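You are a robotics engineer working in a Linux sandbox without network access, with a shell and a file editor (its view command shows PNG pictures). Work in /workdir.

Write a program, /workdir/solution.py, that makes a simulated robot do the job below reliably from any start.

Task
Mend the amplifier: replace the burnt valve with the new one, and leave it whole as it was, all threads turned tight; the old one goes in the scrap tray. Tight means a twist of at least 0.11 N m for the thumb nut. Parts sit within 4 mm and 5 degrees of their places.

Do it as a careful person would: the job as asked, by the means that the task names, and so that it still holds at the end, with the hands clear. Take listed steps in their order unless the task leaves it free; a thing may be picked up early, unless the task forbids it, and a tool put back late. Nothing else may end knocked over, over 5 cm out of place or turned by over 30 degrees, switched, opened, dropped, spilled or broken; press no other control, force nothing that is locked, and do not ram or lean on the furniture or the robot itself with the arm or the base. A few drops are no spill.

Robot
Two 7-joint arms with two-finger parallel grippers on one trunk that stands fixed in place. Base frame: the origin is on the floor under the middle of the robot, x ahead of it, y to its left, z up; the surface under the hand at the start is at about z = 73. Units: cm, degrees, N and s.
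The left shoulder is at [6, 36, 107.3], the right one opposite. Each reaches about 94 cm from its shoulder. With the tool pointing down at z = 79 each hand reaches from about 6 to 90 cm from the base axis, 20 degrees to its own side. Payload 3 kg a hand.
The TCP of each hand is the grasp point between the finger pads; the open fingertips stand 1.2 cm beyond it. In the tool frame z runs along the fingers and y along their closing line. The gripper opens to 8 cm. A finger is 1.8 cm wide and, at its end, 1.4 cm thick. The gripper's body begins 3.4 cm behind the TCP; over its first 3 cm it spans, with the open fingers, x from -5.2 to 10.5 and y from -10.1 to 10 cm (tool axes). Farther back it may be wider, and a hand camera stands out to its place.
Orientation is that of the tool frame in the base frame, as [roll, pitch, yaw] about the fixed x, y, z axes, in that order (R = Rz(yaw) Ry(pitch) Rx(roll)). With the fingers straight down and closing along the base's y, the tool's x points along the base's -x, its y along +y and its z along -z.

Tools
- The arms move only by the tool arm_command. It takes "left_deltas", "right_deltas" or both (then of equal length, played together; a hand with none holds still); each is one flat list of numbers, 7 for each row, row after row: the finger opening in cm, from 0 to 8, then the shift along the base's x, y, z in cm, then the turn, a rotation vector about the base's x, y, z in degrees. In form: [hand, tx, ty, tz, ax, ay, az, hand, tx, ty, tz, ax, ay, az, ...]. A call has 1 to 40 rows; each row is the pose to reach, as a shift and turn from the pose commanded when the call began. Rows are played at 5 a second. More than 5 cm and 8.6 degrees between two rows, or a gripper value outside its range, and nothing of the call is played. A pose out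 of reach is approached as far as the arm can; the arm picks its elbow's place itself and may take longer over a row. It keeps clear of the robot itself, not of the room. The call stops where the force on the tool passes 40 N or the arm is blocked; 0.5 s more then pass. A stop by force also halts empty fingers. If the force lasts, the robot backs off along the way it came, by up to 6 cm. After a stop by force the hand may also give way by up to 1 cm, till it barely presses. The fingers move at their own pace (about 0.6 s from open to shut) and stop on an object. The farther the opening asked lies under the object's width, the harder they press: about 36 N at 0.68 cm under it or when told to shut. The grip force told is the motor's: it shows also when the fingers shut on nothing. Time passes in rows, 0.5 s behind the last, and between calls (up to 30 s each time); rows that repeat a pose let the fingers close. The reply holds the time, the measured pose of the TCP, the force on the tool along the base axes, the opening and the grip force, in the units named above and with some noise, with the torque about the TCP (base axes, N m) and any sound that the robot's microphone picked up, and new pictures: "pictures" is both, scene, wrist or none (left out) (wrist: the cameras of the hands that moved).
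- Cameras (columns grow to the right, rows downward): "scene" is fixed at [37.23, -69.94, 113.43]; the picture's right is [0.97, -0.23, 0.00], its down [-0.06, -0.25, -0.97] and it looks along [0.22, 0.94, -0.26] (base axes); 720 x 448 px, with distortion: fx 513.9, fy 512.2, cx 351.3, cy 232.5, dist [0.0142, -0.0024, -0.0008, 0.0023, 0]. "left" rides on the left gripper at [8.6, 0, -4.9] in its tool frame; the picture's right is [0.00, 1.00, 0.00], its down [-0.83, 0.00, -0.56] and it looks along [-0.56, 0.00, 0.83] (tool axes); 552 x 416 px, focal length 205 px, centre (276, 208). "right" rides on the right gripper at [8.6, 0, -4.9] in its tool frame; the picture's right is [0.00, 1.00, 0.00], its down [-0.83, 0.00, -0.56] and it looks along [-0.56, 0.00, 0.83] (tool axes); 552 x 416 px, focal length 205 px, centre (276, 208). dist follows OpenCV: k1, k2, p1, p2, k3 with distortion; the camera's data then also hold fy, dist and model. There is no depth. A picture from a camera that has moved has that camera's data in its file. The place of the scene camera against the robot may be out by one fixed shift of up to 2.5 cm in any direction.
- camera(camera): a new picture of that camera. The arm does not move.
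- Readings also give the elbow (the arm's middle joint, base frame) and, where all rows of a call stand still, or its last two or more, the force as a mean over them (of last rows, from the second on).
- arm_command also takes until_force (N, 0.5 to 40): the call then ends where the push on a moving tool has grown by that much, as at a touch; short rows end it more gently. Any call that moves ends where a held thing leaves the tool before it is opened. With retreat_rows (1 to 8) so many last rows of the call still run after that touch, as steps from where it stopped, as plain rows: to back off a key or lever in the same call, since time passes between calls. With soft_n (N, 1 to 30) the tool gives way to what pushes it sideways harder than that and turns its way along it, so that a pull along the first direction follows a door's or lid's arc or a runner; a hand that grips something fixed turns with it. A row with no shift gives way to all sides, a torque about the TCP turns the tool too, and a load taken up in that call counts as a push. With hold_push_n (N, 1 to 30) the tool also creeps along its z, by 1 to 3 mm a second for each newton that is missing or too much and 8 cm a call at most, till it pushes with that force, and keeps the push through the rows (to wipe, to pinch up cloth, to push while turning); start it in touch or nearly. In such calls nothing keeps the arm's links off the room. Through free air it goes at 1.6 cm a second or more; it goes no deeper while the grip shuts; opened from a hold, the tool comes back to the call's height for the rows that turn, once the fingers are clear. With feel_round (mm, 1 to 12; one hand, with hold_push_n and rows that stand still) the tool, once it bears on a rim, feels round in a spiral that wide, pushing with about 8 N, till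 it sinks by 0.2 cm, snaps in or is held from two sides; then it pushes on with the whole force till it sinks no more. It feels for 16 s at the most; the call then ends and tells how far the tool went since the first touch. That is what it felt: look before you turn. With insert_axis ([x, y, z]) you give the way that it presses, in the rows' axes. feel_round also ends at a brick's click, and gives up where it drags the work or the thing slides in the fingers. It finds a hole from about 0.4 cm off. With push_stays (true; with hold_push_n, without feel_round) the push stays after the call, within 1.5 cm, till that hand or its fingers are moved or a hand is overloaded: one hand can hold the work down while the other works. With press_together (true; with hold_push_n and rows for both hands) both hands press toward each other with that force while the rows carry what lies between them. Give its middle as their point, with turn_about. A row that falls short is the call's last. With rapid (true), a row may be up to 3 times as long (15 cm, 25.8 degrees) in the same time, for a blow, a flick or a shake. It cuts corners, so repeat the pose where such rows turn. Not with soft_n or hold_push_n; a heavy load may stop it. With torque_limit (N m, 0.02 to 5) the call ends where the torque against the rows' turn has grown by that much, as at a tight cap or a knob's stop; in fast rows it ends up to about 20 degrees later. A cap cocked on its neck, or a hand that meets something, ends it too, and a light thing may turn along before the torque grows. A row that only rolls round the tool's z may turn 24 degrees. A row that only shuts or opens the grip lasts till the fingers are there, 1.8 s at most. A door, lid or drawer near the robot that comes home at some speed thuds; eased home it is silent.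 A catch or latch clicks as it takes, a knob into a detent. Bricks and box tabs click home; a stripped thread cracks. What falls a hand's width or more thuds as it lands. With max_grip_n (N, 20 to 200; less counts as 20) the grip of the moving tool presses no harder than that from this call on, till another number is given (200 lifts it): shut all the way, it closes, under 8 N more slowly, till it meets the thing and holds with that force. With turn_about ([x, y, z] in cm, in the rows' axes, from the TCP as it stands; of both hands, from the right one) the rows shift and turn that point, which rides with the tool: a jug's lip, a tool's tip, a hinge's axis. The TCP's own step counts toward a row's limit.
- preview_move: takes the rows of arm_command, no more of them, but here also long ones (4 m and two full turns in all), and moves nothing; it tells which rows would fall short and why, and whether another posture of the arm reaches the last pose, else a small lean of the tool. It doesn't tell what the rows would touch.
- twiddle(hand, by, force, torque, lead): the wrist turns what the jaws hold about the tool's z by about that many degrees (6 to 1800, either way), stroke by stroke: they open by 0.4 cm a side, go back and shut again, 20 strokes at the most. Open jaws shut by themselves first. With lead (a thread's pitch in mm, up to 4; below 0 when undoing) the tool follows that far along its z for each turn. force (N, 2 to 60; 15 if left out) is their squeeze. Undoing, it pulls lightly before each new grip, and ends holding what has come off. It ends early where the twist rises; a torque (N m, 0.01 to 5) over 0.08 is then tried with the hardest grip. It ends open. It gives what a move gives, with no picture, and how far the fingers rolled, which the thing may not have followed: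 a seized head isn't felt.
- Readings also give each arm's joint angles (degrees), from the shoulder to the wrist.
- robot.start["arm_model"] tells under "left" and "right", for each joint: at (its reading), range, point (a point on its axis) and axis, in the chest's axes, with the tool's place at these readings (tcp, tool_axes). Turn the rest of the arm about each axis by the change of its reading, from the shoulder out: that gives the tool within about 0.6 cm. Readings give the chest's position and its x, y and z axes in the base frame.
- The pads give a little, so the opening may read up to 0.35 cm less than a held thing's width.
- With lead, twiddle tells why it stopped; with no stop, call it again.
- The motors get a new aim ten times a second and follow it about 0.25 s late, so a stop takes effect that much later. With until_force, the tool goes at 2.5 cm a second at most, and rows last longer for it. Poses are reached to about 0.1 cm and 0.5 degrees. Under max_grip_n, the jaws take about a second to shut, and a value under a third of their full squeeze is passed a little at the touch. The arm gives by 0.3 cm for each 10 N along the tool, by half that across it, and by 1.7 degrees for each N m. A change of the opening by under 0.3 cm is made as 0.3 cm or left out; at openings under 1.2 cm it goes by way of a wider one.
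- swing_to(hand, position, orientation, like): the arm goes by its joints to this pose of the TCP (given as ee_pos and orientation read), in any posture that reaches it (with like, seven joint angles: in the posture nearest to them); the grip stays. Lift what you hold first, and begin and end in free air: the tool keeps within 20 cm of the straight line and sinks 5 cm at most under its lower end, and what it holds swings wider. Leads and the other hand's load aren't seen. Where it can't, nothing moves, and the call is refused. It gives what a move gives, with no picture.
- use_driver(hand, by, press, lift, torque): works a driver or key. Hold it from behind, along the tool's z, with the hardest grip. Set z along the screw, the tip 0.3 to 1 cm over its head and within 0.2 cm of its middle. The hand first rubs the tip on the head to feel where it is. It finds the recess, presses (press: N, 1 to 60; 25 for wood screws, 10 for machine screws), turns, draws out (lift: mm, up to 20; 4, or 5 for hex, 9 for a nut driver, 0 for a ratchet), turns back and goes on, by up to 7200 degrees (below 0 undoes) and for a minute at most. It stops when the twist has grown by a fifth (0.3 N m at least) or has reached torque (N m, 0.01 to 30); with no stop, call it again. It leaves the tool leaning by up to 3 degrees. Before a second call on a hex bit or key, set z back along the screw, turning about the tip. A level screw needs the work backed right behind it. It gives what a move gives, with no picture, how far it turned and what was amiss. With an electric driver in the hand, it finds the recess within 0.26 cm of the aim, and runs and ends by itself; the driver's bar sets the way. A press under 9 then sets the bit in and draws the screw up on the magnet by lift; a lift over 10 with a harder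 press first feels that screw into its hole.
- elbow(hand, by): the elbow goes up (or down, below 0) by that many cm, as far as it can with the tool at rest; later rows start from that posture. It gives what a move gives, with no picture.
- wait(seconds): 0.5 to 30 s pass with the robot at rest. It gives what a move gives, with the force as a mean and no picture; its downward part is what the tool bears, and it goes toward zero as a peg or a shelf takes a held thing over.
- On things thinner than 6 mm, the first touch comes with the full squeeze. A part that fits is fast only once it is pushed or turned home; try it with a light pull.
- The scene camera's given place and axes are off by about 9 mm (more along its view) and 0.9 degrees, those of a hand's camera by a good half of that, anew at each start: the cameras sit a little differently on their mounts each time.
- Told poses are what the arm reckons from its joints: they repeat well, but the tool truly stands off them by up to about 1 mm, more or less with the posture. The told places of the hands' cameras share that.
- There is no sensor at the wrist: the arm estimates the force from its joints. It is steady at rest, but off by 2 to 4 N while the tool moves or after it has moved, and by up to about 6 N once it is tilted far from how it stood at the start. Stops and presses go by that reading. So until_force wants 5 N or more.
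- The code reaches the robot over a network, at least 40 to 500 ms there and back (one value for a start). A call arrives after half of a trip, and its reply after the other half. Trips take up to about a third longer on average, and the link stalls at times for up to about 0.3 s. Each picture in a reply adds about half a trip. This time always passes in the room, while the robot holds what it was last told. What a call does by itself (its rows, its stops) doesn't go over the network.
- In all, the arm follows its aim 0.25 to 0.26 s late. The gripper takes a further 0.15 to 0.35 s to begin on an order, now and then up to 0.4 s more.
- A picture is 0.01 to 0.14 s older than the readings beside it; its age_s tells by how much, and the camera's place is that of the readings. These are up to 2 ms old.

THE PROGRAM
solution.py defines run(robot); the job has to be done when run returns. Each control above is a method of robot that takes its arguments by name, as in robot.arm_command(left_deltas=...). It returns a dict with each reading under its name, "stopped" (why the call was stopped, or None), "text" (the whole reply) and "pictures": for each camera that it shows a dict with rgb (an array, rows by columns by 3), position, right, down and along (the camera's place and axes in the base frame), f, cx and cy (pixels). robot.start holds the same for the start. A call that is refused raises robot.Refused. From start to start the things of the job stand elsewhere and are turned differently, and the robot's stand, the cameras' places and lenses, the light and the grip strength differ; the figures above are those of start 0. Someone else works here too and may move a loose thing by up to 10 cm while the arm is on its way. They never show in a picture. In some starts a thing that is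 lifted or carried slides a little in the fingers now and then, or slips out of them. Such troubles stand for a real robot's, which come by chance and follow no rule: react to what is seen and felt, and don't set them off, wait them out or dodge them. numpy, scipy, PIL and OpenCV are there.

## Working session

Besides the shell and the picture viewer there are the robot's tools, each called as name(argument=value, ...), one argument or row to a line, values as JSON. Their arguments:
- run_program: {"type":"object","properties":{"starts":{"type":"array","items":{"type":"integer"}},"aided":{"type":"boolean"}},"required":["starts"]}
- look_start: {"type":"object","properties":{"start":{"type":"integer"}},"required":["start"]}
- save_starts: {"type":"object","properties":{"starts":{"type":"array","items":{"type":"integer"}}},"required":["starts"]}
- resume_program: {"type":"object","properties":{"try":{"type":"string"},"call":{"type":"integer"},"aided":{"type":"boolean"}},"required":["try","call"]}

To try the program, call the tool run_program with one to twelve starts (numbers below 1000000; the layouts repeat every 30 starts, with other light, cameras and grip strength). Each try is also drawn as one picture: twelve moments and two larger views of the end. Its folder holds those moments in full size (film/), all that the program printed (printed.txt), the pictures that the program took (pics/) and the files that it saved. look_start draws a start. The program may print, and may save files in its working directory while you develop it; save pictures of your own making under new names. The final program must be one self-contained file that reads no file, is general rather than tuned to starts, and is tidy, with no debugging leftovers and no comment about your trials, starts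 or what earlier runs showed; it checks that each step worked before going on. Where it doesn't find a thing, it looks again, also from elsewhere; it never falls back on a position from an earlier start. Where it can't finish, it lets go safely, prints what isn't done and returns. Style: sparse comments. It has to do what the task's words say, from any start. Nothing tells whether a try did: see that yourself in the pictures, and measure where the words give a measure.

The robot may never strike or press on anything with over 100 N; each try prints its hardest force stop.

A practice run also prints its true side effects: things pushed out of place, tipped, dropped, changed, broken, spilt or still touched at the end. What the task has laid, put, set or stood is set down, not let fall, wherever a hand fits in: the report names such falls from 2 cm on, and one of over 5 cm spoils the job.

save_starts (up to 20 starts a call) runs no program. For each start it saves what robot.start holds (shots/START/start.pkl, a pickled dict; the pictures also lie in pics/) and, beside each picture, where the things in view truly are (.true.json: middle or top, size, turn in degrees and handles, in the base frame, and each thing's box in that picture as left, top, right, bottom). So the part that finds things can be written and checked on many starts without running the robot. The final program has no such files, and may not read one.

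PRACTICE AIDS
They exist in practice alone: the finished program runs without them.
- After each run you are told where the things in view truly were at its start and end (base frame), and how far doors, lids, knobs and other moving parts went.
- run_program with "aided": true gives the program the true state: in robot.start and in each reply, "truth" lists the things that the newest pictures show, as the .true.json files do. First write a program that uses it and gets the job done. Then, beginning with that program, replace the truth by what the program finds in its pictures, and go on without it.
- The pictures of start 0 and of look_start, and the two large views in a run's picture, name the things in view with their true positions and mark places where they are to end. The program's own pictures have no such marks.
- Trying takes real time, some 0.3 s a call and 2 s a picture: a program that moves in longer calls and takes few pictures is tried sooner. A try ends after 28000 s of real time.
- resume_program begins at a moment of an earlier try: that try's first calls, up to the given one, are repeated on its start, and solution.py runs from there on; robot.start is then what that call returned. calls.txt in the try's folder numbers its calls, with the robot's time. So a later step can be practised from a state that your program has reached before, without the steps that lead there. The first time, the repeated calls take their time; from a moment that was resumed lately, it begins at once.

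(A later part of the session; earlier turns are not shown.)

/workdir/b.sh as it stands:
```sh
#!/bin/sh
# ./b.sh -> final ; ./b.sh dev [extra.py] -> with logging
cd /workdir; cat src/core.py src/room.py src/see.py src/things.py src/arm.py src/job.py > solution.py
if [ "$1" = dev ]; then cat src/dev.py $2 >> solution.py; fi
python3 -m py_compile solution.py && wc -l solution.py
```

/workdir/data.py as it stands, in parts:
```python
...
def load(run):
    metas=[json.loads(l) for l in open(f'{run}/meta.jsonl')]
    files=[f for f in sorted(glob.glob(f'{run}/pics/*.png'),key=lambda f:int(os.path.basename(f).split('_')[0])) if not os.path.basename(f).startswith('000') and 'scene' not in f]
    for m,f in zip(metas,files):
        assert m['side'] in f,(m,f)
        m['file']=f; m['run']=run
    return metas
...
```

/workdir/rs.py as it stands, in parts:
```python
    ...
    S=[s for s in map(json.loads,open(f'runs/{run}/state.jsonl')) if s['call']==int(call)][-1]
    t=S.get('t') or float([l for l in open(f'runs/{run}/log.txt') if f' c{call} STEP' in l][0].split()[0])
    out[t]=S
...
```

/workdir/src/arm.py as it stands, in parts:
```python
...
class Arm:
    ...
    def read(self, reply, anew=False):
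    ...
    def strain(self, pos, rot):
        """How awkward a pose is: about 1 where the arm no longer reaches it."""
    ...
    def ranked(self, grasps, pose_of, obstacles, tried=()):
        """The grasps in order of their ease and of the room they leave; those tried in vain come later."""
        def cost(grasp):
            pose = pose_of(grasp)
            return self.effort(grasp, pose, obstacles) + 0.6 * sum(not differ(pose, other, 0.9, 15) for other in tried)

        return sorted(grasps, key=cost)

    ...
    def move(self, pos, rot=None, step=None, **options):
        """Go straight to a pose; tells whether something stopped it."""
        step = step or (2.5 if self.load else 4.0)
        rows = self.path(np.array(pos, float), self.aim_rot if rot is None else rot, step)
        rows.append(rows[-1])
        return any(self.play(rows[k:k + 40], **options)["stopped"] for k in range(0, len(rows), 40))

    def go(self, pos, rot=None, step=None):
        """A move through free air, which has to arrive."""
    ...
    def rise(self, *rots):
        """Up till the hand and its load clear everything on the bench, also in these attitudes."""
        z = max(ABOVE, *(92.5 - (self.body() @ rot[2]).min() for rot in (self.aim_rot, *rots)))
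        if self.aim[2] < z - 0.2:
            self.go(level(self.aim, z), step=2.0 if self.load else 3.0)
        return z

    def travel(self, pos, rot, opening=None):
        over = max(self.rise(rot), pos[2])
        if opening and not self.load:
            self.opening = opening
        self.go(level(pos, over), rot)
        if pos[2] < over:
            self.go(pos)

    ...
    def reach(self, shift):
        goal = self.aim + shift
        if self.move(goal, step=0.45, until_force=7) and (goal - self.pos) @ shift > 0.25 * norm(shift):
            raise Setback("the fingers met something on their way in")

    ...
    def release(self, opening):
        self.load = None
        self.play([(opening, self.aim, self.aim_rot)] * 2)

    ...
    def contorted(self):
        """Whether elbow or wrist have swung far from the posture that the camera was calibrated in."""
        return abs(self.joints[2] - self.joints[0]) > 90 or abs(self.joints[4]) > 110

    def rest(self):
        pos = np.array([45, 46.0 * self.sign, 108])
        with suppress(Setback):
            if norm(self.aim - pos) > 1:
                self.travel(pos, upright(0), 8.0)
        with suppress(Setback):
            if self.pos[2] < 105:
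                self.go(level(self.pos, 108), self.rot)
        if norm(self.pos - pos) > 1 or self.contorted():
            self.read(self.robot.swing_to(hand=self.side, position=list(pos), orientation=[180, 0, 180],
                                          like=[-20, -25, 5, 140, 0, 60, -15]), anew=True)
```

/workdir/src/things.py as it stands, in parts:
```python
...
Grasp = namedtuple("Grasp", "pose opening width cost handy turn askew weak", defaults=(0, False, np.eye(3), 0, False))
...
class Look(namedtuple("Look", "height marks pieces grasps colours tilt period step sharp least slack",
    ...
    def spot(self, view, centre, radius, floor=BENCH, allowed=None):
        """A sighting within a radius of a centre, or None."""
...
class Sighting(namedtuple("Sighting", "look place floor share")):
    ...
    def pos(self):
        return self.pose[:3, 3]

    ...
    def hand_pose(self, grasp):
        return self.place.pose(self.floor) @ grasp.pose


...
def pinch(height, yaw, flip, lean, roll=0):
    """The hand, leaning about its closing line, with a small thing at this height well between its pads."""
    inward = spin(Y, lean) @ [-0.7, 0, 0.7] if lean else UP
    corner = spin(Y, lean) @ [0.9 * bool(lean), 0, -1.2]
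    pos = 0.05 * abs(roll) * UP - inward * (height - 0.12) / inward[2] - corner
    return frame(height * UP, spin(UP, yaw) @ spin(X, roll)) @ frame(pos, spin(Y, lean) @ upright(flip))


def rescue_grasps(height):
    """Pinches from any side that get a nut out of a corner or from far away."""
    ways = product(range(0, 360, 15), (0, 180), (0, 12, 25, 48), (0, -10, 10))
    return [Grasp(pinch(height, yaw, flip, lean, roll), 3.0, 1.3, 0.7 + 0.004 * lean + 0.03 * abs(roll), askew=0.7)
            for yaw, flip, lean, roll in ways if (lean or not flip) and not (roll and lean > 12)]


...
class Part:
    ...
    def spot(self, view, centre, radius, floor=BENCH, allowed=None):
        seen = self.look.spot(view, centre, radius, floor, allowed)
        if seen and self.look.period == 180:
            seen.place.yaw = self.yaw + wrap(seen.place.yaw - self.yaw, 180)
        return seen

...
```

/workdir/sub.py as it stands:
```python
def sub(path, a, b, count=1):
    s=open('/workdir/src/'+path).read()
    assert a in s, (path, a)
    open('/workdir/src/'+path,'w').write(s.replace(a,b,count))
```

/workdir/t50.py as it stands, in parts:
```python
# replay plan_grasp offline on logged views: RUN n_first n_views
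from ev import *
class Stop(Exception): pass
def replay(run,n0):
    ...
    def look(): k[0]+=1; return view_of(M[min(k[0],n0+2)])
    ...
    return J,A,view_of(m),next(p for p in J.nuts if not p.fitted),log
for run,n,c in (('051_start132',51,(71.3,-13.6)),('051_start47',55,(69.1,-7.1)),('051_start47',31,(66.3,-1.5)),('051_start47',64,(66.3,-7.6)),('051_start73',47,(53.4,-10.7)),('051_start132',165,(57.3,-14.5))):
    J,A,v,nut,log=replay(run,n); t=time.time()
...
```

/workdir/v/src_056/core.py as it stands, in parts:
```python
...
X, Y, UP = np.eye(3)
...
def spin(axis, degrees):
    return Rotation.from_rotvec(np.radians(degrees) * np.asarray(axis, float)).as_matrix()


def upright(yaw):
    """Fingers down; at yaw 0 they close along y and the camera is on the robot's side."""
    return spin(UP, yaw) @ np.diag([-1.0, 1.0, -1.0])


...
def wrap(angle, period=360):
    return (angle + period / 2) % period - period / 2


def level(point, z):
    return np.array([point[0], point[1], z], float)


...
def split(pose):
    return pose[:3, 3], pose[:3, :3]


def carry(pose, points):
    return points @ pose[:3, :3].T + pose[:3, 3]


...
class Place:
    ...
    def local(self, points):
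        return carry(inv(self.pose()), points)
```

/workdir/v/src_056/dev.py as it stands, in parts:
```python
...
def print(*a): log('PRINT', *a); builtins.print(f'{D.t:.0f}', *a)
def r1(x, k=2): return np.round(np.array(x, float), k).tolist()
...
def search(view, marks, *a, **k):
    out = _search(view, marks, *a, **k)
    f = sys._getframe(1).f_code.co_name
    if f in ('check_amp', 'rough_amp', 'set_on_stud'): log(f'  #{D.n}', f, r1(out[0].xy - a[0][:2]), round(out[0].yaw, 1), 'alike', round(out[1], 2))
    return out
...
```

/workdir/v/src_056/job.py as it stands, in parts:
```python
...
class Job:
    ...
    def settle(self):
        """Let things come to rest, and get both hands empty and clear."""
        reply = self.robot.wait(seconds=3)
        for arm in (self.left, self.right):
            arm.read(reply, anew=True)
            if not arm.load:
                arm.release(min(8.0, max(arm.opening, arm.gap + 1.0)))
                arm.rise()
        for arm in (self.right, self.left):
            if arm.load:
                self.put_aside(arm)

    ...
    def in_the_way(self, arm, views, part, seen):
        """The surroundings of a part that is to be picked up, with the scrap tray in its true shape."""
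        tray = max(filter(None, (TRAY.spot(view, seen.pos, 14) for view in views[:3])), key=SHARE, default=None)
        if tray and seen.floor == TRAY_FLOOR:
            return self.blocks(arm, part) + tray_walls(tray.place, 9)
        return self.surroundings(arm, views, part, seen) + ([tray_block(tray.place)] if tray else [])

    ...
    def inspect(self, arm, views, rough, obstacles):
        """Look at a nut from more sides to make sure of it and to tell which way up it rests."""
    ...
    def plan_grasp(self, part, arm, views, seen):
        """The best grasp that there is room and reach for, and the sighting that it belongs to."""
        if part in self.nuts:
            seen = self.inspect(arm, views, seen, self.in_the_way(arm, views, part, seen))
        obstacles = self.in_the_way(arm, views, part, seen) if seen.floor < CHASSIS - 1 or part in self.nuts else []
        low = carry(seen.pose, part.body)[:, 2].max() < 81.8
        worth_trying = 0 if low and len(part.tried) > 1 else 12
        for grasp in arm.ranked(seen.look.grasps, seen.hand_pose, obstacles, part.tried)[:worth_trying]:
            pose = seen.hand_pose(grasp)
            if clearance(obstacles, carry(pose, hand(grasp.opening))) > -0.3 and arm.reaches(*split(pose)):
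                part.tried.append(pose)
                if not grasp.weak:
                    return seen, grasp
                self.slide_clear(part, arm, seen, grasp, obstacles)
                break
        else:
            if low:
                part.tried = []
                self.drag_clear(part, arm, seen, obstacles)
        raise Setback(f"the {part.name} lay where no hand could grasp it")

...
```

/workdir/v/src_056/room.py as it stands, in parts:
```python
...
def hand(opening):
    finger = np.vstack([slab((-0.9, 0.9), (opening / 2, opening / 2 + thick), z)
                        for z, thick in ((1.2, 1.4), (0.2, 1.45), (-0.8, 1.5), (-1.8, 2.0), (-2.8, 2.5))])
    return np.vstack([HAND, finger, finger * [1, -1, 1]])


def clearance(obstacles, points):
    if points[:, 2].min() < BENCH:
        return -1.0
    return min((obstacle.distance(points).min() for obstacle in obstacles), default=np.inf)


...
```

```bash
cd /workdir && python3 - <<'E'
from sub import sub
sub('things.py','''    return [Grasp(pinch(height, yaw, flip, lean, roll), 3.0, 1.3, 0.7 + 0.004 * lean + 0.03 * abs(roll), askew=0.7)
            for yaw, flip, lean, roll in ways if (lean or not flip) and not (roll and lean > 12)]
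''','''    return [Grasp(pinch(height, yaw, flip, lean, roll), 3.0 if lean > 12 else 2.6, 1.3,
                  0.7 + 0.004 * lean + 0.03 * abs(roll), askew=0.7)
            for yaw, flip, lean, roll in ways if (lean or not flip) and not (roll and lean > 12)]
''')
E
cat > t57.py <<'E'
from ev import *
import re
exec(open('t50.py').read().split("for run,n,c in")[0].split('from ev import *')[1])
for run in sorted(glob.glob('runs/05[16]_*')):
    run=run[5:]; L=open(f'runs/{run}/log.txt').read().split('\n'); M={m['n']:m for m in load('runs/'+run)}; done=[]
    for i,l in enumerate(L):
        m=re.search(r'#(\d+) inspect \d \S+ (\[.*?\])',l)
        if not m: continue
        p=np.array(eval(m[2])); n=int(m[1])
        nxt=' '.join(L[i+1:i+8]).split('inspect')[0]
        if 'no hand could' not in nxt and 'met something' not in nxt or any(norm(p-q)<1 for q in done): continue
        done.append(p)
        while M[n]['tag'].startswith('inspect'): n-=1
        try:
            J,A,v,nut,log=replay(run,n); J.cage.berth=None; [setattr(q,"near",np.array([40,0,74.])) for q in J.nuts]
            seen=J.spot(A,v,nut,p,2.5); views=[v]
            seen=J.inspect(A,views,seen,J.in_the_way(A,views,nut,seen)); obs=J.in_the_way(A,views,nut,seen)
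            t=time.time(); R=A.ranked(seen.look.grasps,seen.hand_pose,obs); t=time.time()-t
            ok=[(k,g,c) for k,g in enumerate(R[:40]) for c in [clearance(obs,carry(seen.hand_pose(g),hand(g.opening)))] if c>-0.3]
            k,g,c=ok[0] if ok else (None,None,None)
            print(run,n,A.amp.local(seen.pos).round(1),'nohand' if 'no hand' in nxt else 'met', g and (k,round(g.cost,2),round(A.strain(*split(seen.hand_pose(g))),2),round(c,2)),'t%.1f'%t)
        except Exception as e: print(run,n,p,repr(e)[:60])
E
python3 t57.py 2>&1 | sed 's/np.float64//g'
```

```text
051_start101 19 [  2.6 -17.   73.9] met (0, 1.05, 0.05, (0.18)) t0.5
051_start132 19 [  2.8 -22.8  73.9] met (0, 1.0, 0.04, (0.92)) t0.6
051_start132 51 [ 12.6 -22.7  74.3] nohand (0, 0, 0.03, (0.19)) t0.7
051_start132 165 [ 57.29 -14.56  73.88] Setback('what looked like a thumb nut is not one, or has mov
051_start132 238 [ 60.75 -12.38  74.  ] Setback('what looked like a thumb nut is not one, or has mov
051_start132 264 [ 66.94 -22.27  74.  ] Setback('what looked like a thumb nut is not one, or has mov
051_start132 290 [ 65.17 -21.81  73.42] Setback('what looked like a thumb nut is not one, or has mov
051_start132 345 [ 67.06 -18.14  73.42] Setback('what looked like a thumb nut is not one, or has mov
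051_start47 31 [  2.7 -15.6  73.9] met (0, 1.05, 0.04, (0.2)) t0.5
051_start47 55 [  5.5 -21.2  73.4] nohand (0, 1.05, 0.06, (0.23)) t0.5
051_start47 64 [  2.8 -21.7  73.4] met (0, 0.75, 0.01, (0.2)) t0.8
051_start73 47 [ 53.43 -10.73  74.  ] Setback('what looked like a thumb nut is not one, or has mov
051_start83 19 [  2.6 -16.3  73.9] met (0, 1.05, 0.08, (0.2)) t0.6
051_start83 39 [  8.8 -34.6  73.4] met (3, 0.7, 0.05, (-0.15)) t0.6
051_start90 19 [  2.7 -22.   73.9] met (0, 1.05, 0.02, (0.88)) t0.7
051_start95 39 [  2.6 -19.   73.9] met (0, 1.0, 0.03, (0.15)) t0.6
056_start132 75 [  1.7 -19.6  73.9] nohand (0, 1.0, 0.04, (0.27)) t0.6
056_start132 85 [  2.3 -21.6  74. ] met (0, 1.0, 0.03, (0.46)) t0.7
056_start139 29 [ 0.2 16.3 73.9] nohand (0, 1.05, 0.09, (0.13)) t0.6
056_start140 52 [ 9.8 18.4 74. ] nohand (0, 1.0, 0.06, (-0.08)) t0.5
056_start140 57 [ 9.  19.6 74. ] nohand (0, 1.0, 0.02, (0.27)) t0.5
056_start140 62 [ 8.4 20.7 73.9] nohand (0, 1.0, 0.02, (0.41)) t0.6
056_start141 141 [  2.5 -21.3  73.9] met (0, 1.0, 0.04, (0.52)) t0.6
056_start142 91 [  2.6 -19.5  73.9] met (0, 0.75, 0.02, (0.1)) t0.5
056_start47 126 [ -0.5 -14.9  73.9] nohand (2, 1.05, 0.06, (-0.17)) t0.6
056_start58 66 [  4.5 -23.1  74. ] met (0, 0.7, 0.05, (-0.04)) t0.7
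```

```bash
cd /workdir && python3 - <<'E'
from sub import sub
sub('arm.py','''        if norm(self.pos - pos) > 1 or self.contorted():
            self.read(self.robot.swing_to(hand=self.side, position=list(pos), orientation=[180, 0, 180],
                                          like=[-20, -25, 5, 140, 0, 60, -15]), anew=True)
''','''        if norm(self.pos - pos) > 1 or self.contorted():
            self.unwind()
            self.swing(pos, upright(0), [-20, -25, 5, 140, 0, 60, -15])
''')
sub('arm.py','''    def rest(self):
''','''    def swing(self, pos, rot, like):
        angles = list(Rotation.from_matrix(rot).as_euler("xyz", degrees=True))
        self.read(self.robot.swing_to(hand=self.side, position=list(pos), orientation=angles, like=like), anew=True)

    def unwind(self):
        """If the wrist has flipped over, lift the hand in as many goes as it takes and swing the wrist back."""
        if abs(self.joints[4]) > 140:
            for _ in range(30):
                self.aim, self.aim_rot = self.pos, self.rot
                if self.pos[2] > 103 or self.move(level(self.pos, 104)):
                    break
            *upper, twist, bend, roll = self.joints
            with suppress(self.robot.Refused):
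                self.swing(self.pos, self.rot, [*upper, twist - np.copysign(180, twist), -bend, wrap(roll + 225) - 45])

    def rest(self):
''')
sub('job.py','''                arm.release(min(8.0, max(arm.opening, arm.gap + 1.0)))
                arm.rise()
''','''                arm.release(min(8.0, max(arm.opening, arm.gap + 1.0)))
            arm.unwind()
            if not arm.load:
                arm.rise()
''')
import json
for l in open('runs/056_start140/meta.jsonl'):
    m=json.loads(l)
    if m['n'] in (82,83): print(m['pos'],m['rot'],m['q'])
E
grep -h "resid" runs/05[0-6]*/log.txt | grep -o "q \[.*" | python3 -c "
import sys,collections
c=collections.Counter()
R=[[-164,164],[-99,99],[-164,164],[6,174],[-164,164],[-33,179],[-209,119]]
for l in sys.stdin:
    q=eval(l[2:]); c[tuple((i+1,int(v>0)) for i,(v,r) in enumerate(zip(q,R)) if v<r[0]+2 or v>r[1]-2)]+=1
print(c)"
```

```text
[64.52, 31.18, 80.45] [[0.5833736685116018, -0.5048489925641069, 0.6362410373390909], [-0.3381698874654953, -0.8632004572570928, -0.3748681072093497], [0.7384553406258839, 0.0035306229128284072, -0.6742931444134348]] [107.2, -78.2, -118.3, 120.0, -133.9, 16.9, -130.7]
[64.44, 31.16, 76.99] [[0.5822577321241679, -0.5037413248152853, 0.638138394907376], [-0.3375230017678257, -0.863851352194342, -0.3739506178489927], [0.7396310949786098, 0.0023492520827461116, -0.6730084132872297]] [108.0, -82.9, -120.5, 117.1, -138.6, 17.0, -130.2]
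Counter({((2, 1), (7, 0)): 166, ((5, 0), (6, 0)): 34, (): 7, ((5, 0), (6, 0), (7, 1)): 4, ((6, 0),): 4, ((2, 0), (4, 1)): 4, ((7, 0),): 2})
```

```bash
cd /workdir && cat > e22.py <<'E'
def experiment(robot):
    job = Job(robot); A = job.left
    job.right.rest(); A.rest()
    rot = Rotation.from_matrix([[0.5834, -0.5048, 0.6362], [-0.3382, -0.8632, -0.3749], [0.7385, 0.0035, -0.6743]]).as_matrix()
    for turn in (-45, -90, 45):
        try:
            A.travel(np.array([64.5, 41.2, 80.5]), rot, 3.0); print('at', A.joints)
            A.go(np.array([48, 42, 79.0]), spin(UP, turn) @ rot); print('carried', A.joints)
        except Setback as e: print(e, A.joints)
        try:
            job.settle(); print('settled', r1(A.pos), A.joints)
            A.rest(); print('rested', r1(A.pos), A.joints)
        except Exception as e: print(repr(e))
E
./b.sh dev e22.py
```

```text
2003 solution.py
```

run_program(
  starts=[140],
)

```text
start 140: the program ran to its end; ended at 135 s after 78 calls; force stops 0; side effects: none; picture: runs/057_start140/film.png
truly, at the start (base frame, cm): valve cage middle [58.6, 9.0, 85.5], turned -90.0 degrees; valve middle [58.6, 10.2, 83.3], turned -90.0 degrees; valve middle [48.0, 1.8, 74.5], turned 129.0 degrees; thumb nut middle [55.8, 17.8, 89.5], turned -90.0 degrees; thumb nut middle [61.4, 17.8, 89.5], turned -90.0 degrees; thumb nut middle [55.8, 0.2, 89.5], turned -90.0 degrees; thumb nut middle [61.4, 0.2, 89.5], turned -90.0 degrees; burnt valve middle [58.6, 4.4, 83.3], turned -90.0 degrees; scrap top [68.3, -14.0, 73.4], turned -90.0 degrees; valve holder middle [55.3, -12.5, 73.9], turned -90.0 degrees; scrap tray middle [68.3, -14.0, 74.6], turned -90.0 degrees; covered pickup middle [56.8, -27.3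, 74.2], turned -94.0 degrees; valve amp middle [61.2, 9.0, 81.4], turned -90.0 degrees; open-coil pickup middle [56.8, -34.5, 74.2], turned -87.0 degrees; leaflet middle [85.5, 21.6, 86.3], turned -85.0 degrees; tailpiece middle [71.3, -28.0, 73.7], turned -93.0 degrees
truly, at the end (base frame, cm): valve cage middle [58.6, 9.0, 85.5], turned -90.0 degrees; valve middle [58.6, 10.2, 83.3], turned -90.0 degrees; valve middle [48.0, 1.8, 74.5], turned 129.0 degrees; thumb nut middle [55.8, 17.8, 89.5], turned -90.0 degrees; thumb nut middle [61.4, 17.8, 89.5], turned -90.0 degrees; thumb nut middle [55.8, 0.2, 89.5], turned -90.0 degrees; thumb nut middle [61.4, 0.2, 89.5], turned -90.0 degrees; burnt valve middle [58.6, 4.4, 83.3], turned -90.0 degrees; scrap top [68.3, -14.0, 73.4], turned -90.0 degrees; saddle box middle [52.1, 55.0, 73.8], turned -94.0 degrees; open-coil pickup middle [56.8, -34.5, 74.2], turned -87.0 degrees; jack box middle [59.7, 54.8, 73.9], turned -87.0 degrees; pick tin middle [52.3, 64.5, 73.8], turned -85.0 degrees; covered pickup middle [56.8, -27.3, 74.2], turned -94.0 degrees; guitar body middle [65.7, -63.0, 77.0], turned -90.0 degrees; pin box middle [59.9, 64.2, 73.8], turned -96.0 degrees
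truly, parts that move: brown parts box right lid wing turns from 90 (shut) to 0 (open) degrees: 0 at the start, 0 to 0 on the way, 0 at the end; brown parts box right back ear turns from 90 (shut) to 0 (open) degrees: 0 at the start, 0 to 0 on the way, 0 at the end; brown parts box right side turns from 90 (shut) to 0 (open) degrees: 0 at the start, 0 to 0 on the way, 0 at the end
13 at [123.9, -51.4, -144.8, 129.2, -47.8, -22.4, -199.0]
16 the left hand did not get where it was sent [112.3, -59.8, -137.2, 109.8, -164.7, -32.7, -117.7]
44 settled [50.01, 38.45, 103.33] [46.7, -42.3, -61.1, 159.2, 15.7, 20.8, 90.9]
51 rested [45.0, 45.99, 108.01] [-21.4, -26.1, 6.5, 143.7, 3.1, 62.2, -17.1]
60 at [101.0, -74.0, -123.5, 117.9, -115.7, 6.4, -151.8]
63 the left hand did not get where it was sent [126.7, -56.4, -142.7, 98.6, -164.3, -32.7, -106.1]
91 settled [56.51, 38.95, 103.21] [58.9, -29.3, -66.4, 149.1, 21.7, 16.8, 90.8]
98 rested [44.97, 46.01, 108.02] [-21.5, -26.0, 6.6, 143.6, 3.2, 62.4, -17.0]
107 at [100.6, -74.6, -122.9, 118.2, -116.0, 7.2, -152.3]
109 carried [74.5, -73.6, -117.3, 156.8, -163.4, 55.8, -84.8]
123 settled [47.99, 42.03, 103.97] [46.4, -24.0, -32.3, 162.0, 75.6, -32.5, 119.0]
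135 rested [44.98, 45.95, 108.0] [-21.1, -25.9, 6.2, 143.6, 3.2, 62.4, -17.1]
```

```bash
cd /workdir && ./b.sh dev && awk 'length>120' src/{core,room,see,things,arm,job}.py
```

```text
1990 solution.py
```

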